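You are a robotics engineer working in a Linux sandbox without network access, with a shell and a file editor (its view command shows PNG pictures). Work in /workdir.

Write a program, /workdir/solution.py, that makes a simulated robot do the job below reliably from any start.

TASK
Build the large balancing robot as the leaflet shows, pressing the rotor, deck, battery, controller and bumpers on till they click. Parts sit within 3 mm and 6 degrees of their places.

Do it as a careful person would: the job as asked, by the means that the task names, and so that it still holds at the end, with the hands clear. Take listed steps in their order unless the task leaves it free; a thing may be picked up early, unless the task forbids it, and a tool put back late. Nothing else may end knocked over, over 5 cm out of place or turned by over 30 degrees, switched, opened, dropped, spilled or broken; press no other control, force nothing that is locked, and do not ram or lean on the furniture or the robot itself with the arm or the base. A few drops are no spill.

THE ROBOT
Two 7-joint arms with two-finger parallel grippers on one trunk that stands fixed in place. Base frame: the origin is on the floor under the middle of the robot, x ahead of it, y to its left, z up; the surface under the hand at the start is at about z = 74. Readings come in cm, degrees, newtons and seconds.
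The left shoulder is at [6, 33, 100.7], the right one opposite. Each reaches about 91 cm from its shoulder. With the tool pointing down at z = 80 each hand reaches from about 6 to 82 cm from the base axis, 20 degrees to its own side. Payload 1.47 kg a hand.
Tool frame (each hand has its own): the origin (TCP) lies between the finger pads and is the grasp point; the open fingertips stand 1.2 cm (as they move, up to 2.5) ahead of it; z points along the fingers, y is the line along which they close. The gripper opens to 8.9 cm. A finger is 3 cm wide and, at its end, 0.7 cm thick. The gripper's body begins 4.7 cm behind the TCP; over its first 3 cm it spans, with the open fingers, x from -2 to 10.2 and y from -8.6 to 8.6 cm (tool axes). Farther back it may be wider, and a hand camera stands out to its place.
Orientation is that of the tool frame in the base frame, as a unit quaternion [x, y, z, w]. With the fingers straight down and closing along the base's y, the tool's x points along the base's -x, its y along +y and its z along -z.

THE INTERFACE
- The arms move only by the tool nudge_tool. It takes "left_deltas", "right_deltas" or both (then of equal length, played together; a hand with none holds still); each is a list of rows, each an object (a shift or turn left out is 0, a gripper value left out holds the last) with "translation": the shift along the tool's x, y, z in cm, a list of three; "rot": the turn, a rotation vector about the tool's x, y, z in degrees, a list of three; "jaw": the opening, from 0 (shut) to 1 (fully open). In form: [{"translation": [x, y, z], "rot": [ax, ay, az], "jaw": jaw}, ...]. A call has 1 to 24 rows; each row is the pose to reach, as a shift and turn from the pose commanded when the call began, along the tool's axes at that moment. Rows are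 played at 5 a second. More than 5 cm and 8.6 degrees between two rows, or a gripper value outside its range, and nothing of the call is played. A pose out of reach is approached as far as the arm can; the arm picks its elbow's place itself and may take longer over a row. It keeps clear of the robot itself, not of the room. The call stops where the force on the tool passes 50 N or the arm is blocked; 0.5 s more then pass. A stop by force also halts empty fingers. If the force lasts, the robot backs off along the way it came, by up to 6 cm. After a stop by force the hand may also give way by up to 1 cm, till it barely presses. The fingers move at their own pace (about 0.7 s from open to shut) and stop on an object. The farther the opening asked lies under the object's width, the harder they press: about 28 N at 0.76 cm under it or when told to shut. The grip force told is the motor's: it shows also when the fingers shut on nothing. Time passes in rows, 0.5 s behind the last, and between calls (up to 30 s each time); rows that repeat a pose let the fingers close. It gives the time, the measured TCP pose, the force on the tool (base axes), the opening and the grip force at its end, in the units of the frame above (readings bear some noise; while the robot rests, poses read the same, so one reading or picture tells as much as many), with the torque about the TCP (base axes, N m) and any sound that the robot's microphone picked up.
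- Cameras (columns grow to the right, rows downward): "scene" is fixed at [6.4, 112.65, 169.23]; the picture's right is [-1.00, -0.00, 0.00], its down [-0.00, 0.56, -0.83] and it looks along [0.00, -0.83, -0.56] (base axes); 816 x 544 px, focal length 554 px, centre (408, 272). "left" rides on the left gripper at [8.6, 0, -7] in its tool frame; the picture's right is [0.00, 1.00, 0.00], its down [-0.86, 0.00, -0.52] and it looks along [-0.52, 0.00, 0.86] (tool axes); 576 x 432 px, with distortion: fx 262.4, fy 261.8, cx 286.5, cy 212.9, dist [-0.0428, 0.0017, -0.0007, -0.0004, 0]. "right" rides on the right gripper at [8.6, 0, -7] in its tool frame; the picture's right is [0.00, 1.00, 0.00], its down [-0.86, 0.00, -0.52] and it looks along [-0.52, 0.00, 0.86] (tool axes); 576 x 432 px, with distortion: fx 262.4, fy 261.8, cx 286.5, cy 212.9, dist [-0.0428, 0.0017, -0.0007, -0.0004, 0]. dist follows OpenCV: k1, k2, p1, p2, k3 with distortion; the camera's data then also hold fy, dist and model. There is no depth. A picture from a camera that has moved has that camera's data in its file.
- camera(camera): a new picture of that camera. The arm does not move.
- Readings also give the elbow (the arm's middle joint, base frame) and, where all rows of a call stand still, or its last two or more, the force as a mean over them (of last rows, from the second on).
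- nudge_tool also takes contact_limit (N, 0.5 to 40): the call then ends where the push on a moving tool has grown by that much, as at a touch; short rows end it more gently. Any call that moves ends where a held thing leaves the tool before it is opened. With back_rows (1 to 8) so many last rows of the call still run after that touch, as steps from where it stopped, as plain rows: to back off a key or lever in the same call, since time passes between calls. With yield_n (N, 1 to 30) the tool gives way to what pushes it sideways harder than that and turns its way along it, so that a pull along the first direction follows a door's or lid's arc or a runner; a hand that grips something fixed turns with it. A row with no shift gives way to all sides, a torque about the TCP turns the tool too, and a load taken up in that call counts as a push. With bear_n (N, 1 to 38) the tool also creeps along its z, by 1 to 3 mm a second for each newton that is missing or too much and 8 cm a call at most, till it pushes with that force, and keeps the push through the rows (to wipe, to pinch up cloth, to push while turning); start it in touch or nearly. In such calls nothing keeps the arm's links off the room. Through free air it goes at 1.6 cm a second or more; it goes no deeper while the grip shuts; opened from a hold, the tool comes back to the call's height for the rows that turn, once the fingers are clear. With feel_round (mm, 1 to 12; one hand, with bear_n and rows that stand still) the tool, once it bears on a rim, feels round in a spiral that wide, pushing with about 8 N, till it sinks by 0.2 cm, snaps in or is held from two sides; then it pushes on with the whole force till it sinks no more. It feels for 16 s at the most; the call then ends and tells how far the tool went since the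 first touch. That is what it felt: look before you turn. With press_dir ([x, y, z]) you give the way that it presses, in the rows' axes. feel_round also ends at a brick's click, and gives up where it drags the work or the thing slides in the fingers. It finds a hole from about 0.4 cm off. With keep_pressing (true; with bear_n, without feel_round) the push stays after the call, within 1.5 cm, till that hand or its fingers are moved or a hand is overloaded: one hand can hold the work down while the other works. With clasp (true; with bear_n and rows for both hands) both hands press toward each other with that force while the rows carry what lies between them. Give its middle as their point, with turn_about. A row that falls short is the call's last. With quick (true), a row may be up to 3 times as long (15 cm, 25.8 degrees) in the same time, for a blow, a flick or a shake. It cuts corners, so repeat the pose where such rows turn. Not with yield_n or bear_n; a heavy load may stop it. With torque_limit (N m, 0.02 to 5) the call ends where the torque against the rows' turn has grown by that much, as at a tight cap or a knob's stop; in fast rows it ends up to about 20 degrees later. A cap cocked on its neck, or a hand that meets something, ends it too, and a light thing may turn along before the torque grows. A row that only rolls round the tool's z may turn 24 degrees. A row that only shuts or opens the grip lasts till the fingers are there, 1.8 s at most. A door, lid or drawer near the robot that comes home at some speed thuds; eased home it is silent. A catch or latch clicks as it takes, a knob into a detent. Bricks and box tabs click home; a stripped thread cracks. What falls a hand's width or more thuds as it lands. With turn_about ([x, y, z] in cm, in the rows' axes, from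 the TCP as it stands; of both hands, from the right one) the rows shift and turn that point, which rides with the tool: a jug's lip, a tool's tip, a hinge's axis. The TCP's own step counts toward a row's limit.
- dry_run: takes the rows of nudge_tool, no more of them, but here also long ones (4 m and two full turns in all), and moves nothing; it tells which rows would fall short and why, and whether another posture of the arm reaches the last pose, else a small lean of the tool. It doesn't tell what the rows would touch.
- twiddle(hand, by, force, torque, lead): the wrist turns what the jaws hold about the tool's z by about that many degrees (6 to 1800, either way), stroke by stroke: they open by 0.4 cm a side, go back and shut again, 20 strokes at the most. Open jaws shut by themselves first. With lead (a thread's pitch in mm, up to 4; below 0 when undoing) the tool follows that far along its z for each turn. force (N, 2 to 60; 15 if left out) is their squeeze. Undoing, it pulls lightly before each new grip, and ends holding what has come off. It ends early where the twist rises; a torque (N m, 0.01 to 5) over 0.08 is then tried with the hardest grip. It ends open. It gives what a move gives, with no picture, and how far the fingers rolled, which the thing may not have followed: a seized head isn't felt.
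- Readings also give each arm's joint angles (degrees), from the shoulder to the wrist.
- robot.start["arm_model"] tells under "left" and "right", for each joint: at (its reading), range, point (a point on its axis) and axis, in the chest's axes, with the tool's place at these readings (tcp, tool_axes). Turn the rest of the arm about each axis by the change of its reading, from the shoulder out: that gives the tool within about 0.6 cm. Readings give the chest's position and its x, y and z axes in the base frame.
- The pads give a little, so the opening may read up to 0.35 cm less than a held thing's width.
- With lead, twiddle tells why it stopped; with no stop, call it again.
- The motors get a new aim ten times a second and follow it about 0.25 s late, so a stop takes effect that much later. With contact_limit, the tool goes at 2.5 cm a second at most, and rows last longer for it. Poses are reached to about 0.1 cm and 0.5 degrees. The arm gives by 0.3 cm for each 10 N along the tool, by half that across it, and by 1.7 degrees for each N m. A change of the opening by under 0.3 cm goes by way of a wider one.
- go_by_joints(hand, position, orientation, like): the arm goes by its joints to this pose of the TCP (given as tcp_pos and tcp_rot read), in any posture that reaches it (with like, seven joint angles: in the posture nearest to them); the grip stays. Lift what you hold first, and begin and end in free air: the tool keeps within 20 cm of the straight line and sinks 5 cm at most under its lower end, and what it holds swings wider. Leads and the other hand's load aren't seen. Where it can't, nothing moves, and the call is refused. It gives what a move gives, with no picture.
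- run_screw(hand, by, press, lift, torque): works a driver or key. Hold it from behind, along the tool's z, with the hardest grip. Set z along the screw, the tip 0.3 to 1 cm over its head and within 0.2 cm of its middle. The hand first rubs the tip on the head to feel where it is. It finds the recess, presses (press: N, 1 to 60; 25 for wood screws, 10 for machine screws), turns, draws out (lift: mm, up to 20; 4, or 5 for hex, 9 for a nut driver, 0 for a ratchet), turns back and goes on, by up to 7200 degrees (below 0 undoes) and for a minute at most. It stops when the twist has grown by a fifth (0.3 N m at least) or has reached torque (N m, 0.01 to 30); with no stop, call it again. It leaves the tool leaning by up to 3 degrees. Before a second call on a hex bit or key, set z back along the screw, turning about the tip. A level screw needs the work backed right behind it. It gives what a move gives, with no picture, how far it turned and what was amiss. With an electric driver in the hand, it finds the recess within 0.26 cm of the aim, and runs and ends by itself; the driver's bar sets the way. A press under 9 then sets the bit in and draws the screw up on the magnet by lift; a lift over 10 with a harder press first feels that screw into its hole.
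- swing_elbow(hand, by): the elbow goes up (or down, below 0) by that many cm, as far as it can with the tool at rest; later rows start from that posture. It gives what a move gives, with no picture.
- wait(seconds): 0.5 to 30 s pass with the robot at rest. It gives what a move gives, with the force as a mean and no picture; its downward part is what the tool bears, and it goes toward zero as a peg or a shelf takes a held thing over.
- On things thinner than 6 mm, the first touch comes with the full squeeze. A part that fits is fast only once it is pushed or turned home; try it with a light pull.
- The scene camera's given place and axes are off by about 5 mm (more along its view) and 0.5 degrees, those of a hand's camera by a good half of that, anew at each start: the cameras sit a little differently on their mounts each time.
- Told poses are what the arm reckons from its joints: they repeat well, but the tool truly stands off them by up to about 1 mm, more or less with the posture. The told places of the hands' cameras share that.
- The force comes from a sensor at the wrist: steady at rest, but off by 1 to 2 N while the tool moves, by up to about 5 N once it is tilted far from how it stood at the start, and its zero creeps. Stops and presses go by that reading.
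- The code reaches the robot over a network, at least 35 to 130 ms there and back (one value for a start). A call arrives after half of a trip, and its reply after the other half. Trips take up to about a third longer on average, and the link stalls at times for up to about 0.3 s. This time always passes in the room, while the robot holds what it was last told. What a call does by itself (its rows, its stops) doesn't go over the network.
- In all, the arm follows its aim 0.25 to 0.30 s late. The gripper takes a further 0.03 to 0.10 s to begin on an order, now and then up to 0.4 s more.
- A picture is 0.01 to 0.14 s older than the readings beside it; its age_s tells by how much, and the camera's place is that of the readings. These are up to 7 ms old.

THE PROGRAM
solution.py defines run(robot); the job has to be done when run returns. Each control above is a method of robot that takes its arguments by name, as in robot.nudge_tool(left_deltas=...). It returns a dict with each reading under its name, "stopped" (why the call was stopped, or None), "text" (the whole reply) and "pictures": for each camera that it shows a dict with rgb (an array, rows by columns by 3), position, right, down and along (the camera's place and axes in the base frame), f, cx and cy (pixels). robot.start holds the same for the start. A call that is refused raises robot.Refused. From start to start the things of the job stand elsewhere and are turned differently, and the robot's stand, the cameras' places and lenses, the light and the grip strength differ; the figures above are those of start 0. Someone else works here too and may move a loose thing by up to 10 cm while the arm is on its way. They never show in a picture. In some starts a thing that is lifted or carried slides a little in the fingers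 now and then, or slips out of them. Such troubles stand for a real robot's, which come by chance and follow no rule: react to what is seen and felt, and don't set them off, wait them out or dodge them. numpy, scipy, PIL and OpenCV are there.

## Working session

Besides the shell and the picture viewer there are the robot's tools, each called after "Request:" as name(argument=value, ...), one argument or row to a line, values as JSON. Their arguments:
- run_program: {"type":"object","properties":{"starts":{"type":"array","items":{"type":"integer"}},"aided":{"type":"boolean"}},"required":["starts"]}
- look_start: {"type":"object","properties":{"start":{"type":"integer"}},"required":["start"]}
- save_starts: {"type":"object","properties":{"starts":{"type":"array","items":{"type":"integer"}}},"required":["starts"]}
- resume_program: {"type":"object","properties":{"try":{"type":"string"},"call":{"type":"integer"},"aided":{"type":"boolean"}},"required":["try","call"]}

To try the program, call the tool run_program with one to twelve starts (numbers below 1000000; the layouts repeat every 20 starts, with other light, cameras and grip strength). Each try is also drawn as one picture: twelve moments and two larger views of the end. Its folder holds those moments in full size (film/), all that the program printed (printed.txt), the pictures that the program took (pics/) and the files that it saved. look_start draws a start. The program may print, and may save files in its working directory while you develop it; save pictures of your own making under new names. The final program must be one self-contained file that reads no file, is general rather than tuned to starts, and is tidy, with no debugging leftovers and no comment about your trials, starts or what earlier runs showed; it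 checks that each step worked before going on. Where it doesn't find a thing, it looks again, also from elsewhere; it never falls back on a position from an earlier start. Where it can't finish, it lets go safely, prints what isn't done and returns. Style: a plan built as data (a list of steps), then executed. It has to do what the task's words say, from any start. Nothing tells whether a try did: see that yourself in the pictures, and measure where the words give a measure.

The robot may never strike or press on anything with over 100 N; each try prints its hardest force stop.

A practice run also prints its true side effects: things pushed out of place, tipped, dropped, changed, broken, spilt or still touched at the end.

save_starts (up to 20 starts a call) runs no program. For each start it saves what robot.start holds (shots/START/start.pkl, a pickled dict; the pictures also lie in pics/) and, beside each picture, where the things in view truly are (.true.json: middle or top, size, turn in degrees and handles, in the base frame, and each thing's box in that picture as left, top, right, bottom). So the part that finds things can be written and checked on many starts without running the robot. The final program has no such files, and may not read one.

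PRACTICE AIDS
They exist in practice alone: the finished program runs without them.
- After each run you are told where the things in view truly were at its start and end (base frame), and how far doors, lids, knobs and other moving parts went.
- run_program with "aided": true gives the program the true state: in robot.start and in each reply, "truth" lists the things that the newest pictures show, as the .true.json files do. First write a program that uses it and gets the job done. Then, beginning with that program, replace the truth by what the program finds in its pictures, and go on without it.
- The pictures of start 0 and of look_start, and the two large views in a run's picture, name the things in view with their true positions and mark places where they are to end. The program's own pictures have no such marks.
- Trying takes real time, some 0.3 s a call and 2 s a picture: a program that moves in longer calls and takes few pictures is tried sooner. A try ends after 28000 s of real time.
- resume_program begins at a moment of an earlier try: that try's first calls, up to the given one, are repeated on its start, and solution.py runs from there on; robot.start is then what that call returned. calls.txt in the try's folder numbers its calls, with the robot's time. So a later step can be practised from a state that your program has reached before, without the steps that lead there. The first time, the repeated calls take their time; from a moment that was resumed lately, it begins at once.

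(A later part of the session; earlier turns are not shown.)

```bash
cd /workdir; cat src/d_stray.py src/e_arm.py src/f_plan.py
```

```text
# ---------------------------------------------------------------- finding a part that fell

class Evidence:
    """Where a view shows something of these colours that the known scene does not explain."""

    def __init__(self, view, scene, table, colours):
        self.view, self.eye = view, view.pose[:3, 3]
        rgb = view.image[::2, ::2]
        size = rgb.shape[:2]
        self.rays = view.rays(2 * np.stack(np.meshgrid(np.arange(size[1]), np.arange(size[0])), -1))
        depth, expected = cast(view.occluders(scene), self.eye, self.rays)
        to_table = (TABLE_Z - self.eye[2]) / np.minimum(self.rays[:, 2], -EPS)
        cells = cells_of(self.eye + np.minimum(to_table, 500)[:, None] * self.rays)
        beyond = np.isinf(depth) & ~np.pad(table, 1)[tuple(np.clip(cells + 1, 0, np.add(table.shape, 1)).T)]
        expected[beyond | (expected == COLOUR_ID['paper'])] = COLOUR_ID['unsure']
        known = np.zeros(size)
        for colour in np.unique(expected):
            alike = 1.0 if colour == COLOUR_ID['unsure'] else likeness(rgb, colour) ** 0.5
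            known = np.maximum(known, alike * cv2.dilate(np.uint8(expected == colour).reshape(size), np.ones((3, 3))))
        wanted = np.max([likeness(rgb, colour) ** 0.5 for colour in colours], 0)
        self.merit = np.float32(np.log(0.15 + (1.2 + 1.3 * wanted) * (1 - known) + 0.85 * wanted * known))
        self.depth = np.float32(np.minimum(depth, to_table)).reshape(size)

    def seeds(self, count, random):
        """Points in space behind the pixels that speak most for the part."""
        chance = np.maximum(np.float64(cv2.blur(self.merit, (3, 3)).ravel()), 0) ** 2 + EPS
        chosen = random.choice(len(chance), count, p=chance / chance.sum())
        depth = self.depth.ravel()[chosen] - 16 * random.random(count) ** 2
        return self.eye + np.minimum(depth, 500)[:, None] * self.rays[chosen]

    def weigh(self, points, normals, blur):
        """For each row of surface points, the merit of the pixels that they would cover."""
        pixels = np.float32(self.view.project(points.reshape(-1, 3))).reshape(len(points), -1, 2)
        towards = self.eye - points
        distance = np.sqrt(np.einsum('nmi,nmi->nm', towards, towards))
        facing = np.maximum(np.einsum('nmi,nmi->nm', towards, normals), 0) / distance
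        seen = self.view.inside(pixels) * (distance < self.view.sample(pixels / 2, self.depth))
        return np.mean(seen * facing * self.view.sample(pixels / 2, cv2.GaussianBlur(self.merit, (0, 0), blur)), 1)


def surface_marks(shape, random, count=80):
    """Points spread over a shape's surface, taken from its middle, with their normals."""
    points = random.uniform(shape.low - 0.05, shape.high + 0.05, (20000, 3))
    points = points[np.abs(shape.distance(points) - 0.025) < 0.025][:count]
    slopes = [shape.distance(points + step) - shape.distance(points) for step in 1e-4 * np.eye(3)]
    return points - shape.middle, unit(np.transpose(slopes))


def spread_out(order, places, count):
    """The first `count` in this order, but no more than a quarter of them from one neighbourhood."""
    chosen, taken = [], Counter()
    for k in order:
        cell = tuple(np.floor(places[k, :2] / 10))
        taken[cell] += 1
        if taken[cell] <= count / 4:
            chosen.append(k)
    return chosen[:count]


def stray_poses(shape, views, scene, table, count=8):
    """Distinct poses, in any attitude, for a shape to cover what the scene leaves unexplained."""
    random = np.random.default_rng(0)
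    evidence = [Evidence(view, scene, table, {solid.colour for solid in shape.solids}) for view in views]
    marks, normals = surface_marks(shape, random)
    radius = np.linalg.norm(marks, axis=1).max()

    def placed(turns, places):
        return marks @ turns.transpose(0, 2, 1) + places[:, None]

    def scores(turns, places, blur):
        points, turned_normals = placed(turns, places), normals @ turns.transpose(0, 2, 1)
        sunk = np.maximum(TABLE_Z - points[..., 2].min(1), 0)
        return np.mean([one.weigh(points, turned_normals, blur) for one in evidence], 0) - 0.1 * sunk

    seeds = np.concatenate([one.seeds(8000 // len(views), random) for one in evidence])
    turns = Rotation.random(len(seeds), random).as_matrix()
    places = seeds - np.einsum('nij,nj->ni', turns, random.choice(marks, len(seeds)))
    for keep, stride in (1500, 1.0), (600, 0.6), (300, 0.4), (150, 0.25), (100, 0.12):
        best = scores(turns, places, 2.5 * stride)
        order = spread_out(np.argsort(-best), places, keep)
        turns, places, best = turns[order], places[order], best[order]
        for _ in range(25):
            steps = random.normal(0, stride, (2, len(best), 3))
            trial = Rotation.from_rotvec(steps[0] / radius).as_matrix() @ turns, places + steps[1]
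            score = scores(*trial, 2.5 * stride)
            better = score > best
            turns[better], places[better], best[better] = trial[0][better], trial[1][better], score[better]
    found, clouds = [], placed(turns, places)
    for k in np.argsort(-best):
        if all(cdist(clouds[k], clouds[other]).min(1).mean() > 0.25 + 0.1 * radius for other in found):
            found.append(k)
    return [twist(np.r_[places[k], Rotation.from_matrix(turns[k]).as_rotvec(degrees=True)]) @ pose(*-shape.middle)
            for k in spread_out(found, places, count)]


def resting(shape, T):
    """The pose nearest to T in which a shape lies square on the table."""
    up = T[2, :3] * (np.abs(T[2, :3]) == np.abs(T[2, :3]).max())
    T = about(apply(T, shape.middle), turn_onto(T[:3, :3] @ up, [0, 0, 1])) @ T
    return raised(T, TABLE_Z - apply(T, shape.corners)[:, 2].min())


def attitudes(shape, T):
    """The poses in which a shape takes up about the same room as at T, and those laid on the table."""
    turns = [about(shape.middle, twist(np.r_[0, 0, 0, turn]))
             for turn in Rotation.create_group('O').as_rotvec(degrees=True)]
    poses = [T @ turn for turn in turns
             if np.abs(np.ptp(apply(turn, shape.corners), axis=0) - (shape.high - shape.low)).max() < 0.9]
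    return poses + [resting(shape, one) for one in poses]


def locate(thing, guesses, views, others):
    """The pose in which the views show a part that may lie anyhow, and the share of edges that fit."""
    def refined(T, reaches):
        trial = replace(thing, pose=T)
        share = fit([trial], views, others + [trial], (0.7, 0.7, 0.7, 8, 8, 8), reaches, pose(*trial.middle()))
        support = min(trial.lowest() - TABLE_Z, max(0, min(gap(trial, other) for other in others)))
        found = sum(Edges(view, trial, others).found() for view in views)
        return -found * share / (1 + (support / 0.5) ** 2), share, trial.pose

    rough = ranked(refined(T, (6, 3)) for T in guesses)
    rough = ranked(rough + [refined(T, (6, 3)) for T in attitudes(thing.shape, rough[0][2])])
    _, share, T = ranked(refined(T, (3, 2, 2)) for _, _, T in rough[:4])[0]
    return T, share


# ---------------------------------------------------------------- the arms

SHOULDERS = {'left': np.array([6.0, 33.0, 100.7]), 'right': np.array([6.0, -33.0, 100.7])}
WRIST_BEHIND, WRIST_ASIDE, ARM_SPAN = 24.7, 7.6, 63.3
ROLL_RANGE = 155.0
FULL_WIDTH = 8.88
DOWN = pose(pitch=180)


class Setback(Exception):
    """A move did not work out; `thing` has to be found anew before the next try."""

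    def __init__(self, reason, thing=None):
        super().__init__(reason)
        self.thing = thing


def tool_pose(x, y, z, yaw, lean=0.0):
    """Fingers down. At yaw 0 the camera is on the robot's side; `lean` lifts the fingers from it."""
    return pose(x, y, z, yaw) @ pose(pitch=-lean) @ DOWN


def lean_of(T):
    return float(np.degrees(np.arccos(np.clip(-T[2, 2], -1, 1))))


def at_height(T, z):
    return raised(T, z - T[2, 3])


def backed(T, distance):
    return T @ pose(z=-distance)


def line(start, end, step):
    """A straight path in rows of at most `step` cm and 8 degrees, with a half step at each end."""
    change = untwist(inv(start) @ end)
    count = max(np.linalg.norm(change[:3]) / step, np.linalg.norm(change[3:]) / 8.0)
    steps = np.r_[0.5, np.ones(int(np.ceil(count)) - 1), 0.5] if count > 0.5 else np.ones(1)
    return [start @ twist(change * share) for share in np.cumsum(steps) / steps.sum()]


class Arm:
    """One arm with its gripper and camera.

    While it has a `load`, `gripped` is the load's pose in the tool frame as it was gripped or last
    came to rest in the fingers, and `hold` is that pose as last measured.
    """

    def __init__(self, robot, name):
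        self.robot, self.name, self.partner = robot, name, None
        self.shoulder = SHOULDERS[name]
        self.mount = np.eye(4)
        self.clicks, self.stopped, self.refused = 0, None, []
        self.load = self.gripped = self.hold = self.held_width = None
        self.read(robot.start)

    def read(self, reply):
        self.pose = np.eye(4)
        self.pose[:3, :3] = Rotation.from_quat(reply[self.name + '_tcp_rot']).as_matrix()
        self.pose[:3, 3] = reply[self.name + '_tcp_pos']
        self.width = reply[self.name + '_width']
        if self.load:
            self.load.pose = self.pose @ self.hold

    def note(self, reply):
        """Takes in the reply to a move of this arm, and checks that neither hand has lost its load."""
        self.stopped = reply['stopped']
        self.clicks += bool(re.search('heard:.*(snap|click)', reply['text']))
        self.read(reply)
        self.partner.read(reply)
        for arm in self, self.partner:
            if arm.load and arm.width < arm.held_width / 2:
                load, arm.load = arm.load, None
                raise Setback(f'the {load.kind} left the fingers', load)

    def look(self):
        picture = self.robot.camera(camera=self.name)['pictures'][self.name]
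        view = View(picture, self.pose[:3, 3], self.mount, hand_mask(round(self.width, 1)))
        view.others = [self.partner.hand()]
        return view

    def hand(self, T=None, width=None):
        """The hand as a thing in the way, where it is or at T."""
        return Thing('hand', hand_body(round(self.width if width is None else width, 1)),
                     self.pose if T is None else T)

    def distance(self, xy):
        return np.linalg.norm(xy - self.shoulder[:2], axis=-1)

    def bearing(self, point):
        dx, dy = point[:2] - self.shoulder[:2]
        return float(np.degrees(np.arctan2(dy, dx)))

    def heading(self, T):
        """The bearing of the wrist with the tool at T."""
        return self.bearing(backed(T, WRIST_BEHIND)[:3, 3])

    def roll(self, T):
        """The last joint's turn from the middle of its range, with the elbow upright."""
        x, y, _ = pose(yaw=self.heading(T), pitch=20)[:3, 0] @ T[:3, :3]
        return float(np.degrees(np.arctan2(y, x)))

    def rolled(self, x, y, z, roll):
        return tool_pose(x, y, z, self.bearing(np.array([x, y])) + roll + 180)

    def stretch(self, T):
        """Distance from the shoulder to the wrist with the tool at T."""
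        towards = T[:3, 3] - WRIST_BEHIND * T[:3, 2] - self.shoulder
        along = towards @ T[:3, 2]
        return float(np.hypot(along, np.linalg.norm(towards - along * T[:3, 2]) - WRIST_ASIDE))

    def reaches(self, T):
        refused = any(np.linalg.norm(T[:2, 3] - other[:2, 3]) < 3 and np.abs(T[:3, :3] - other[:3, :3]).max() < 0.4
                      for other in self.refused)
        return 13 < self.stretch(T) <= ARM_SPAN and abs(self.roll(T)) <= ROLL_RANGE and not refused

    def way(self, T):
        """Points of the arc round the shoulder along which the joints take the tool to T."""
        angles = np.radians(np.linspace(self.bearing(self.pose[:2, 3]), self.bearing(T[:2, 3]), 30))
        radii = np.linspace(self.distance(self.pose[:2, 3]), self.distance(T[:2, 3]), 30)
        return self.shoulder[:2] + radii[:, None] * np.c_[np.cos(angles), np.sin(angles)]

    def play(self, poses, width=None, **options):
        """One call that takes the tool through these poses."""
        rows = []
        for T in poses:
            step = untwist(inv(self.pose) @ T)
            rows.append({'translation': step[:3].tolist(), 'rot': step[3:].tolist()})
            if width is not None:
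                rows[-1]['jaw'] = float(np.clip(width / FULL_WIDTH, 0, 1))
        self.note(self.robot.nudge_tool(**{self.name + '_deltas': rows}, **options))

    def go(self, T, step=4.0, limit=None):
        """Goes straight to T; False if the tool was stopped, or met a force of `limit`."""
        options = {} if limit is None else {'contact_limit': limit}
        for _ in range(10):
            rows = line(self.pose, T, step)
            self.play(rows[:24], **options)
            if self.stopped or len(rows) <= 24:
                break
        return not self.stopped

    def to_height(self, z, step, limit):
        return self.go(at_height(self.pose, z), step, limit)

    def ease(self, z, step, limit):
        """Goes up or down to z, and gives way to the side where the load binds."""
        for _ in range(2):
            if self.to_height(z, step, limit):
                return True
            self.play([self.pose] * 4, yield_n=1.5)
        return self.to_height(z, step, limit)

    def grip(self, width):
        self.play([self.pose] * 3, width)

    def take(self, thing, hold):
        self.load, self.held_width = thing, self.width
        self.hold = self.gripped = hold

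    def swing(self, T):
        """Goes to T by the joints, with the elbow upright."""
        side = -float(np.sign(self.shoulder[1]))
        for _ in range(2):
            try:
                self.note(self.robot.go_by_joints(
                    hand=self.name, position=T[:3, 3].tolist(),
                    orientation=Rotation.from_matrix(T[:3, :3]).as_quat().tolist(),
                    like=[side * self.heading(T), 0, 0, 110, 0, 70, -side * self.roll(T)]))
            except self.robot.Refused:
                break
            if np.linalg.norm(self.pose[:3, 3] - T[:3, 3]) < 1:
                return
        self.refused.append(T)
        raise Setback(f'the {self.name} arm did not get where it was sent')

    def hover(self, T):
        """Goes to a pose close by, across at the greater height; False if the tool met something."""
        top = max(T[2, 3], self.pose[2, 3])
        for stage in at_height(self.pose, top), at_height(T, top), T:
            if np.abs(untwist(inv(self.pose) @ stage) / [1, 1, 1, 5, 5, 5]).max() > 0.15 and not self.go(stage, 1.0, 6):
                return False
        return True

    def settle(self, T, tip):
        """Brings a point of the tool frame as near to its place at T as the arm's steps allow."""
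        for _ in range(6):
            off = apply(T, tip) - apply(self.pose, tip)
            if np.abs(untwist(T @ inv(self.pose))[3:]).max() > 0.4:
                self.play([T])
            elif np.abs(off[:2]).max() > 0.058:
                self.play([pose(*0.7 * off) @ self.pose])
            else:
                break


# ---------------------------------------------------------------- the plan

@dataclass(frozen=True)
class Handling:
    """How a kind of part is gripped, in its own frame, and how it goes onto the assembly."""
    spot: tuple            # x and y of the grip, and the height of the fingertips
    widths: dict           # its width between the fingers, by the tool's yaw
    turns: int = 360       # the yaw after which it is the same again
    tumbles: int = 360     # the same for a turn about its y
    entry: float = 0.0     # how far above its seat it first meets the assembly
    clicks: bool = False
    edge_on: bool = False  # the camera of the hand that holds it sees only its edge


ROUND = 30


def all_round(width):
    return dict.fromkeys(range(0, 360, ROUND), width)


HANDLING = {
    'floor': Handling((0, 0, FLOOR_TOP + 0.1), {90: 3.58, 270: 3.58}),
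    'rotor': Handling((0, 0, 0.55), all_round(2.0), ROUND, entry=1.35, clicks=True),
    'deck': Handling((0, 1.6, 0.5), {90: 3.95, 270: 3.95}, entry=1.2, clicks=True),
    'battery': Handling((0, 0, 3.6), {0: 2.0, 90: 3.4, 180: 2.0, 270: 3.4}, 180, entry=1.1, clicks=True),
    'controller': Handling((0, 0, 0.3), {90: 4.2, 270: 4.2}, entry=0.65, clicks=True),
    'post': Handling((0, 0, 7.8), dict.fromkeys((0, 90, 180, 270), 1.6), 90, 180, entry=13.45),
    'drive face': Handling((0, 0, 9.8), {0: 0.3, 180: 0.3}, 360, 90, entry=12.1, edge_on=True),
    'plain face': Handling((0, 0, 8.5), {0: 0.3, 180: 0.3}, 180, 90, entry=12.1, edge_on=True),
    'top': Handling((0, 0, 0.42), all_round(2.5), 90, entry=1.35),
    'bumper': Handling((0, 0, 0.15), all_round(2.19), ROUND, entry=1.05, clicks=True),
}

# Where else a part that has fallen over can be pinched: a point, the axis of closing and the width.
FACE_PINCHES = [(apply(about((0, 0, POST_LENGTH / 2), pose(pitch=turn)), point), axis, width)
                for turn in (0, 90, 180, 270)
                for point, axis, width in (((0, 0, 0.6), 0 if turn % 180 else 2, 1.2), ((0, 0, 0.6), 1, 0.3),
                                           ((5.2, 0, 0.9), 1, 0.3))]
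PINCHES = {
    'rotor': [((0, 0, 0.22), 0, 7.57)],
    'deck': [((0, y, 0.2), 0, 5.62) for y in (-3.5, 0, 3.5)],
    'battery': [((0, 0, z), axis, width) for z in (0.7, 3.15, 5.6) for axis, width in ((0, 3.4), (1, 2.0))],
    'controller': [((0, 0, 0.93), 0, 4.2), ((0, 0, 0.93), 1, 2.6)],
    'post': [((0, 0, z), axis, 1.6) for z in (1.2, 4.0, 8.1, 10.9) for axis in (0, 1)],
    'drive face': FACE_PINCHES + [((0, -1.27, POST_LENGTH / 2), axis, 7.55) for axis in (0, 2)],
    'plain face': FACE_PINCHES,
    'top': [((s * 6.49 * (axis == 0), s * 6.49 * (axis == 1), 0.15), axis, 1.62) for s in (-1, 1) for axis in (0, 1)],
    'bumper': [((0, 0, 0.5), 0, 2.19)],
}


@dataclass(eq=False)
class Step:
    """A part and its seat in the frame of the floor plate, whose front is towards -y."""
    kind: str
    seat: np.ndarray


# Steps of the same kind may be done in any order.
DECK_Z, TOP_Z = 4.8, FLOOR_TOP + POST_LENGTH
PLAN = [
    Step('rotor', pose(0, 0, 2.68)),
    Step('deck', pose(0, 0.04, DECK_Z)),
    Step('battery', pose(0, 2.0, DECK_Z + 0.5)),
    Step('controller', pose(0, -1.94, DECK_Z + 0.58)),
    *(Step('post', pose(x, y, FLOOR_TOP)) for x, y in CORNERS),
    Step('drive face', pose(0, ROD_AT, FLOOR_TOP)),
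    Step('drive face', pose(ROD_AT, 0, FLOOR_TOP, -90)),
    Step('plain face', pose(0, -ROD_AT, FLOOR_TOP)),
    Step('plain face', pose(-ROD_AT, 0, FLOOR_TOP, 90)),
    Step('top', pose(0, 0, TOP_Z)),
    *(Step('bumper', pose(x, y, TOP_Z + 0.3)) for x, y in CORNERS),
]


def tumbles(kind):
    """The turns end over end, in its own frame, after which a part is the same again."""
    return [about((0, 0, SHAPES[kind].middle[2]), pose(pitch=angle)) for angle in range(0, 360, HANDLING[kind].tumbles)]
```

```bash
cd /workdir; cat src/g_bench.py src/h_choose.py
```

```text
# ---------------------------------------------------------------- keeping track of the table

CLEAR_Z = TABLE_Z + 16.5
SURVEY_SPOTS = {'right': (47, -24), 'left': (46, 30)}
LANDMARKS = ['floor', 'top', 'deck', 'rotor']
OTHER_THINGS = ['face rack', 'post rack', 'leaflet', 'battery', 'controller'] + 4 * ['bumper']
SEARCH_TURNS = {'leaflet': 90, 'post rack': 180, 'top': 90, 'battery': 180, 'rotor': 15, 'bumper': 15}
LOOK_ALIKE = {'floor': (0, 90, 180, 270), 'deck': (0, 180), 'controller': (0, 180)}
HAND_ENDS = np.array([[x, y, 2.5] for x in (-1.5, 1.5) for y in (-5, 5)] + [[11.2, 0, -6.1]])
SEEN, WELL_SEEN = 0.3, 0.5


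class Unfinished(Exception):
    """The job cannot go on."""


def level(things):
    """Stands things that rest on one another back on the table."""
    T = things[0].pose
    move(things, pose(*T[:2, 3], TABLE_Z, yaw_of(T)) @ inv(T))


def best_fit(things, changes, views, others, sigma, reaches):
    """Fits the things after each of these (weight, change of pose), and keeps the best fit."""
    results = []
    for weight, change in changes:
        trial = [replace(thing, pose=change @ thing.pose) for thing in things]
        share = fit(trial, views, others + trial, sigma, reaches)
        results.append((weight * share, share, trial))
    _, share, trial = max(results, key=lambda result: result[0], default=(0, 0, things))
    return share, [thing.pose for thing in trial]


def turned(thing):
    """The changes of pose after which a thing looks nearly the same, with equal weights."""
    return [(1, thing.pose @ pose(yaw=yaw) @ inv(thing.pose)) for yaw in LOOK_ALIKE.get(thing.kind, (0,))]


def straighten(thing):
    """Names the most upright of a part's like ends its top, and lays it square if it nearly lies so."""
    T = max((thing.pose @ tumble for tumble in tumbles(thing.kind)), key=lambda T: T[2, 2])
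    if HANDLING[thing.kind].turns == ROUND:
        T = T @ pose(yaw=np.degrees(np.arctan2(-T[2, 0], T[2, 1])))
    flat = resting(thing.shape, T)
    lies_square = np.abs(apply(flat, thing.shape.corners) - apply(T, thing.shape.corners)).max() < 0.25
    thing.pose = flat if lies_square else T


class Bench:
    """The two arms, and what is known of the things on the table."""

    def __init__(self, robot):
        self.arms = right, left = [Arm(robot, name) for name in SURVEY_SPOTS]
        right.partner, left.partner = left, right
        self.scene, self.table, self.floor = [], None, None

    def group(self, thing):
        """A thing and what stands on it."""
        return [thing] + [part for part in self.scene if part.base is thing]

    def without(self, *things):
        return [thing for thing in self.scene if thing not in things]

    def holder(self):
        return next((arm for arm in self.arms if arm.load), None)

    def passing_height(self, arm, T):
        """The TCP's height at which the hand and its load clear all that stands on the way to T."""
        ends = np.r_[HAND_ENDS, apply(arm.hold, arm.load.shape.corners)] if arm.load else HAND_ENDS
        ends = np.r_[ends @ arm.pose[:3, :3].T, ends @ T[:3, :3].T]
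        hang = -ends[:, 2].min()
        radius = np.linalg.norm(ends[ends[:, 2] < 0, :2], axis=1).max()
        way = arm.way(T)
        points = np.concatenate([[[*way[0], TABLE_Z]]] + [thing.outline() for thing in self.without(arm.load)])
        apart = cdist(points[:, :2], way).min(1)
        return max(CLEAR_Z + hang, points[apart < radius + 3, 2].max() + hang + 1, points[apart < 14, 2].max() - 3)

    def carry(self, arm, T):
        """Takes the tool up, and across to above T, with room for a load to hang lower than it did."""
        height = self.passing_height(arm, T)
        if arm.load:
            height += next((spare for spare in (3, 2, 1) if arm.reaches(at_height(T, height + spare))), 0)
        if arm.pose[2, 3] < height - 0.5:
            arm.go(at_height(arm.pose, height))
        arm.swing(at_height(T, max(height, T[2, 3])))

    def park(self, arm):
        T = arm.rolled(32, 52 * np.sign(arm.shoulder[1]), 106, 0)
        if np.linalg.norm(T[:2, 3] - arm.pose[:2, 3]) > 1:
            self.carry(arm, T)

    def travel(self, arm, T):
        self.park(arm.partner)
        self.carry(arm, T)

    def look_round(self, arm, xy, z):
        """Four views from above a spot, or from as near to it as the arm gets at its ease."""
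        x, y = arm.shoulder[:2] + unit(xy - arm.shoulder[:2]) * np.clip(arm.distance(xy), 30, 56 + (107 - z) / 2)
        self.park(arm.partner)
        views = []
        for roll in np.array([135, 45, -45, -135]) * (1 if arm.roll(arm.pose) > 0 else -1):
            self.carry(arm, arm.rolled(x, y, z, roll))
            if arm.width < FULL_WIDTH - 0.5:
                arm.grip(FULL_WIDTH)
            views.append(arm.look())
        return views

    def look_at(self, xy, z):
        return self.look_round(min((arm for arm in self.arms if not arm.load), key=lambda arm: arm.distance(xy)), xy, z)

    def overview(self, height):
        return [view for arm in self.arms if not arm.load
                for view in self.look_round(arm, np.array(SURVEY_SPOTS[arm.name], float), height)]

    def find(self, things, survey, least=0.25):
        """Moves the things, as one, to where the survey shows them; False if it shows them nowhere."""
        others = self.without(*things)
        allowed = self.table.copy()
        for other in others:
            if other.pose[2, 3] < TABLE_Z + 0.5:
                allowed &= ~covered(other.outline(), 0.5)
        matches = survey.matches(things, SEARCH_TURNS.get(things[0].kind, 360), allowed, 8)
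        changes = matches[1:] + [(score, change @ turn) for score, change in matches[:1]
                                 for _, turn in turned(things[0])]
        share, poses = best_fit(things, changes, survey.views, others, ON_TABLE, (4, 2, 2))
        if share > least:
            for thing, T in zip(things, poses):
                thing.pose = T
        return share > least

    def collect(self, kinds, views):
        """Adds a thing of each kind to the scene, looking again from elsewhere for any not seen."""
        survey = Survey(views)
        if self.table is None:
            self.table = survey.table()
        for kind in kinds:
            things = unpacked(kind)
            if not self.find(things, survey):
                survey = Survey(self.overview(100))
                if not self.find(things, survey):
                    raise Unfinished(f'no {kind} is to be seen')
            self.scene += things

    def survey(self):
        """Finds everything on the table, and measures on the way how the cameras are mounted."""
        views = self.overview(107)
        self.collect(LANDMARKS, views)
        self.floor, landmarks = self.scene[0], self.scene[:]
        for arm in self.arms[::-1]:
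            mark = min(landmarks[:2], key=lambda thing: arm.distance(thing.pose[:2, 3]))
            near = self.look_round(arm, mark.pose[:2, 3], 101)
            mount = calibrate(near, landmarks, self.scene, arm.mount)
            for view in views:
                if view.mount is arm.mount:
                    view.mount, view.pose = mount, view.told @ mount
            views, arm.mount = views + near, mount
        self.collect(OTHER_THINGS, views)

    def refit(self, thing, survey, lost):
        """Brings a thing that stands on the table up to date; False if the survey does not show it."""
        things = [one for one in self.group(thing) if one is thing or one is not lost]
        others = self.without(lost, *things)
        if sum(len(Edges(view, one, others)) for view in survey.views for one in things) < 40:
            return False
        share, poses = best_fit(things, [(1, np.eye(4))], survey.views, others, ON_TABLE, (8, 4, 2, 2))
        if share < WELL_SEEN:
            before = thing.pose
            if self.find(self.group(thing), survey, max(0.4, share + 0.2)):
                if np.linalg.norm(thing.pose[:2, 3] - before[:2, 3]) < 15 or thing is lost:
                    return True
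                move(self.group(thing), before @ inv(thing.pose))
        if share > SEEN:
            move(self.group(thing), poses[0] @ inv(thing.pose))
        return share > SEEN

    def trace(self, part, views):
        """Looks for a part in any attitude, then again from close by; False if it is not found."""
        others = self.without(part)
        guesses = [part.pose, part.origin, *stray_poses(part.shape, views, others, self.table)]
        T, share = locate(part, guesses, views, others)
        if share > SEEN:
            near = self.look_at(apply(T, part.shape.middle)[:2], 96)
            T, share = locate(part, [T, *stray_poses(part.shape, near, others, self.table)], near, others)
        if share > WELL_SEEN:
            part.pose, part.base = T, None
            straighten(part)
        return share > WELL_SEEN

    def find_again(self, thing):
        """Looks for a thing that is not where it was: first round that place, then everywhere."""
        place = thing.middle()[:2]
        for look in (lambda: self.look_at(place, 104), lambda: self.overview(107), lambda: self.overview(98)):
            survey = Survey(look())
            for other in self.without(thing):
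                if other.base is None and other.tilt() < 1 and abs(other.pose[2, 3] - TABLE_Z) < 0.3:
                    self.refit(other, survey, thing)
            if self.refit(thing, survey, thing) if thing is self.floor else self.trace(thing, survey.views):
                return
        raise Unfinished(f'the {thing.kind} is not to be found again')


# ---------------------------------------------------------------- choosing hand and grip

PICK_OPENING, PINCH_OPENING, RELEASE_OPENING = 1.6, 1.0, 0.8
MOST_LEAN, MOST_SEATING_LEAN = 62, 30
MEETING = (44, 0, 108)
RODS = np.c_[CORNERS, np.zeros(4)]
PILLARS = [Thing('shoulder', SHAPES['shoulder'], pose(x, y, TABLE_Z)) for x, y, _ in SHOULDERS.values()]


@dataclass(eq=False)
class Grip:
    arm: Arm
    part: Thing
    tool: np.ndarray     # the tool's pose in the part's frame
    width: float
    opening: float = PICK_OPENING

    def hand(self, where):
        """The open hand, with the part at `where`."""
        return self.arm.hand(where @ self.tool, self.width + self.opening)

    def depth(self):
        """How far the part reaches in past the fingertips."""
        return tip_reach(self.width) - apply(inv(self.tool), self.part.shape.corners)[:, 2].min()


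@dataclass
class Move:
    """A grip, and where its part is to go: onto the assembly, to the other hand or onto the table."""
    grip: Grip
    goal: np.ndarray       # in the floor plate's frame if there is a step, else in the base frame
    step: Step = None
    taker: Grip = None


def grip_in_use(arm):
    return Grip(arm, arm.load, inv(arm.hold), arm.held_width, RELEASE_OPENING)


def grips(arms, part, leans=(0,)):
    """The grips from above, with which a part is seated if they do not lean."""
    x, y, z = HANDLING[part.kind].spot
    found = []
    for arm, (yaw, width), lean in itertools.product(arms, HANDLING[part.kind].widths.items(), leans):
        tips = tool_pose(x, y, z + 1.5 * abs(np.sin(np.radians(lean))), yaw, lean)
        found.append(Grip(arm, part, backed(tips, tip_reach(width)), width))
    return found


def pinches(arms, part):
    """Other grips on a part, as it lies, that keep the fingers above the table."""
    found = []
    for (point, axis, width), yaw, pitch in itertools.product(PINCHES[part.kind], (0, 180), range(-60, 61, 15)):
        closing = part.pose[:3, axis]
        tips = tool_pose(0, 0, 0, np.degrees(np.arctan2(-closing[0], closing[1])))
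        tips = pose(*apply(part.pose, point)) @ turn_onto(tips[:3, 1], closing) @ tips @ pose(yaw=yaw, pitch=pitch)
        if lean_of(tips) < MOST_LEAN:
            room = (tips[2, 3] - TABLE_Z - np.abs(tips[2, :2]) @ [1.5, width / 2 + 1.1]) / -tips[2, 2]
            for depth in {min(depth, room) for depth in (0.4, 1.2) if room > 0.12}:
                tool = inv(part.pose) @ backed(tips, tip_reach(width) - depth)
                found += [Grip(arm, part, tool, width, PINCH_OPENING) for arm in arms]
    return [grip for grip in found if gap(grip.hand(part.pose), part) > 0.2]


def awkwardness(grip, where, obstacles):
    """How bad it is to work with this grip on its part at `where`; inf if it cannot be done."""
    arm, tool, part = grip.arm, where @ grip.tool, replace(grip.part, pose=where)
    above = raised(tool, max(2, CLEAR_Z - part.lowest()))
    if lean_of(tool) > MOST_LEAN or not (arm.reaches(tool) and arm.reaches(above)):
        return np.inf
    hand = grip.hand(where)
    room = min(gap(hand, other) for other in obstacles + PILLARS)
    if room < 0.15 or hand.lowest() < TABLE_Z - 0.1:
        return np.inf
    eye = apply(tool, CAMERA_MOUNT[:3, 3])
    sight = apply(where, [0, 0, 0.5]) - eye
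    hidden = cast(obstacles, eye, unit(sight)[None])[0][0] < np.linalg.norm(sight) - 2
    across = max(0, np.sign(arm.shoulder[1]) * -arm.heading(tool) - 50) / 5
    return (1 / room + hidden + across + (arm.roll(tool) / 150) ** 4 + max(0, arm.stretch(above) - 55) / 5
            + lean_of(tool) / 6)


def standing(grip, xy, yaw):
    """The part's pose upright on the table, or as little above it as the hand needs."""
    where = pose(*xy, TABLE_Z, yaw)
    return raised(where, np.clip(TABLE_Z - grip.hand(where).lowest(), 0, 1.2))


def footprint(points):
    """The room above the part of the table that these points span."""
    return Solid(cv2.convexHull(np.float32(points[:, :2]))[:, 0], 0, 200, 'unsure')


class Planner(Bench):
    """Works out the next move from how things stand."""

    def pickups(self, choice, also=()):
        return ranked((awkwardness(grip, grip.part.pose, [*self.without(grip.part), *also]), grip) for grip in choice)

    def held(self):
        """The grip that a hand has already, as a pickup that costs nothing."""
        return [(0, grip_in_use(arm)) for arm in self.arms if arm.load]

    def free_spots(self, part, arms, also=()):
        """A few places on the table with room for a part, in reach of these arms and near the assembly."""
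        free = self.table.copy()
        for other in [*self.without(part), *also]:
            free &= ~covered(other.outline(), 3.0 * other.is_tall())
        room = cv2.distanceTransform(np.uint8(free), cv2.DIST_L2, 5) * CELL - np.hypot(*part.shape.corners.T[:2]).max()
        merit = np.minimum(room, 4) - np.linalg.norm(GRID - self.floor.pose[:2, 3], axis=-1) / 20
        usable = np.all([room > 0.5, *(np.abs(arm.distance(GRID) - 45) < 17 for arm in arms)], 0)
        spots = []
        while usable.any() and len(spots) < 6:
            spots.append(GRID[usable][merit[usable].argmax()])
            usable &= np.linalg.norm(GRID - spots[-1], axis=-1) > 4
        return spots

    def to_seat(self, grip, steps, known):
        """The moves that seat a part with this grip; `known` keeps the costs already worked out."""
        grip = replace(grip, opening=RELEASE_OPENING)
        for step, yaw in itertools.product(steps, range(0, 360, HANDLING[grip.part.kind].turns)):
            seat = step.seat @ pose(yaw=yaw)
            key = grip.arm, grip.width, *(seat @ grip.tool).round(2).flat
            if key not in known:
                known[key] = awkwardness(grip, self.floor.pose @ seat, self.without(grip.part))
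            if lean_of(seat @ grip.tool) < MOST_SEATING_LEAN:
                yield known[key], Move(grip, seat, step)

    def to_table(self, grip, seatings, spots):
        """The moves to a spot from which the part can be taken with one of the grips that seat it."""
        others = self.without(grip.part)
        for xy in [] if HANDLING[grip.part.kind].edge_on else spots:
            options = []
            for where in (standing(grip, xy, yaw) for yaw in range(0, 360, 30)):
                if (cost := awkwardness(grip, where, others)) < np.inf:
                    onward = [more + awkwardness(taker, where, others) for more, taker in seatings]
                    options.append((cost + min(onward), Move(grip, where)))
            if ranked(options):
                return options
        return []

    def to_partner(self, grip, seating_cost):
        """The moves by which the other hand takes the part in the air, with a grip from its top."""
        giver, hand = grip.arm, grip.hand(np.eye(4))
        towards = unit(giver.partner.shoulder - giver.shoulder)
        for tumble, plain in itertools.product(tumbles(grip.part.kind), grips([giver.partner], grip.part)):
            taker = replace(plain, tool=tumble @ plain.tool)
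            if (room := gap(hand, taker.hand(np.eye(4)))) < 0.25:
                continue
            onward = min(seating_cost(plain), 15) + 1 / room + (1 - tumble[2, 2])
            upright = turn_onto(grip.tool[:3, 2] - taker.tool[:3, 2], towards)
            for turn in range(0, 360, 15):
                where = pose(pitch=turn) @ upright
                where = pose(*(MEETING - apply(where, grip.part.shape.middle))) @ where
                poses = [(one.arm, backed(where @ one.tool, back)) for one in (grip, taker) for back in (0, 18)]
                if all(arm.reaches(T) and lean_of(T) < 95 for arm, T in poses):
                    yield onward + sum((arm.roll(T) / 150) ** 4 + lean_of(T) / 90 for arm, T in poses), Move(
                        grip, where, taker=taker)

    def choose_for(self, part, steps):
        """The best move that seats this part, or else brings it nearer to that; None if there is none."""
        known = {}

        def seating_cost(grip):
            return min((cost for cost, _ in self.to_seat(grip, steps, known)), default=np.inf)

        def best(starts, way):
            onward = ((cost, ranked(way(grip))) for cost, grip in starts)
            options = ((cost + moves[0][0], moves[0][1]) for cost, moves in onward if moves)
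            return next((move for _, move in ranked(itertools.islice(options, 12))), None)

        held = self.held()
        if move := best(held or self.pickups(grips(self.arms, part)), lambda grip: self.to_seat(grip, steps, known)):
            return move
        seatings = ranked((seating_cost(grip), grip) for grip in grips(self.arms, part))[:4]
        if not seatings:
            return None
        starts = held or self.pickups(grips(self.arms, part, (0, -12, 12, -24, 24)) + pinches(self.arms, part))
        spots = self.free_spots(part, self.arms)
        ways = [(starts[:30], lambda grip: self.to_table(grip, seatings, spots)),
                (starts, lambda grip: self.to_partner(grip, seating_cost))]
        return next(filter(None, itertools.starmap(best, ways if part.tilt() < 45 else ways[::-1])), None)

    def choose(self, steps, parts):
        """The next move towards one of these steps, with the part that is easiest to pick up."""
        if len(parts) > 1:
            parts.sort(key=lambda part: min([np.inf] + [cost for cost, _ in self.pickups(grips(self.arms, part))]))
        for part in parts:
            if move := self.choose_for(part, steps):
                return move
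        raise Unfinished(f'no hand can bring a {steps[0].kind} to its seat')

    def floor_shift(self):
        """The least shift that brings the rods within reach of the racks' arm, and the loose parts in its way."""
        rack = next(thing for thing in self.scene if thing.kind == 'face rack')
        arm = min(self.arms, key=lambda arm: arm.distance(rack.pose[:2, 3]))
        reach = WRIST_ASIDE + np.sqrt(ARM_SPAN ** 2 - (CLEAR_Z + POST_LENGTH + WRIST_BEHIND - arm.shoulder[2]) ** 2)
        rods, plate = apply(self.floor.pose, RODS), apply(self.floor.pose, 1.17 * RODS)
        if arm.distance(rods[:, :2]).max() < reach:
            return np.zeros(3), []
        others = [(other, other.outline()) for other in self.without(self.floor) if not other.base]
        options = []
        for shift in np.mgrid[-25:25.0, -25:25.0, :1].reshape(3, -1).T:
            if arm.distance((rods + shift)[:, :2]).max() < reach - 2.5 and self.table[tuple(cells_of(plate + shift).T)].all():
                there, swept = footprint(plate + shift), footprint(np.r_[plate, plate + shift])
                in_way = [other for other, points in others
                          if there.distance(points).min() < (2.5 if other.kind in HANDLING else 0.7)
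                          or (other.is_tall() and swept.distance(points).min() < 0.2)]
                if all(other.kind in HANDLING for other in in_way):
                    options.append((np.linalg.norm(shift) + 6 * len(in_way), shift, in_way))
        if not options:
            raise Unfinished('the floor plate cannot be brought within reach')
        return ranked(options)[0][1:]

    def make_room(self):
        """The next move towards a floor plate within reach that will hem no part in; None if there is none."""
        shift, in_way = self.floor_shift()
        goal = at_height(pose(*shift) @ self.floor.pose, TABLE_Z)
        built = [Thing(step.kind, SHAPES[step.kind], goal @ step.seat) for step in PLAN]
        hemmed_in = [part for part in self.scene if part.kind == PLAN[-1].kind
                     and not self.pickups(grips(self.arms, part), built)]
        parts = in_way or ([self.floor] if shift.any() else hemmed_in)
        for _, grip in self.held() or self.pickups([grip for part in parts for grip in grips(self.arms, part)]):
            part = grip.part
            places = [standing(grip, xy, yaw_of(part.pose)) for xy in self.free_spots(part, [grip.arm], built)]
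            for where in [goal] if part is self.floor else places:
                if awkwardness(grip, where, self.without(part)) < np.inf:
                    return Move(grip, where)
        return None

    def watching_poses(self, watcher, hand, target):
        """Poses from which the free hand's camera sees the flat side of a face that `hand` holds."""
        options = []
        for yaw, lean in itertools.product(range(0, 360, 10), (20, 32)):
            T = tool_pose(0, 0, 0, yaw, lean)
            T = pose(*(target[:3, 3] - apply(T @ CAMERA_MOUNT, [0, 0, 32]))) @ T
            facing = abs(np.sin(np.radians(yaw - yaw_of(target))))
            if facing > 0.6 and watcher.reaches(T):
                if min(gap(watcher.hand(T, FULL_WIDTH), other) for other in [*self.scene, hand]) > 3.5:
                    options.append((watcher.stretch(T) / 20 - facing + (watcher.roll(T) / 150) ** 4, T))
        return [T for _, T in ranked(options)]
```

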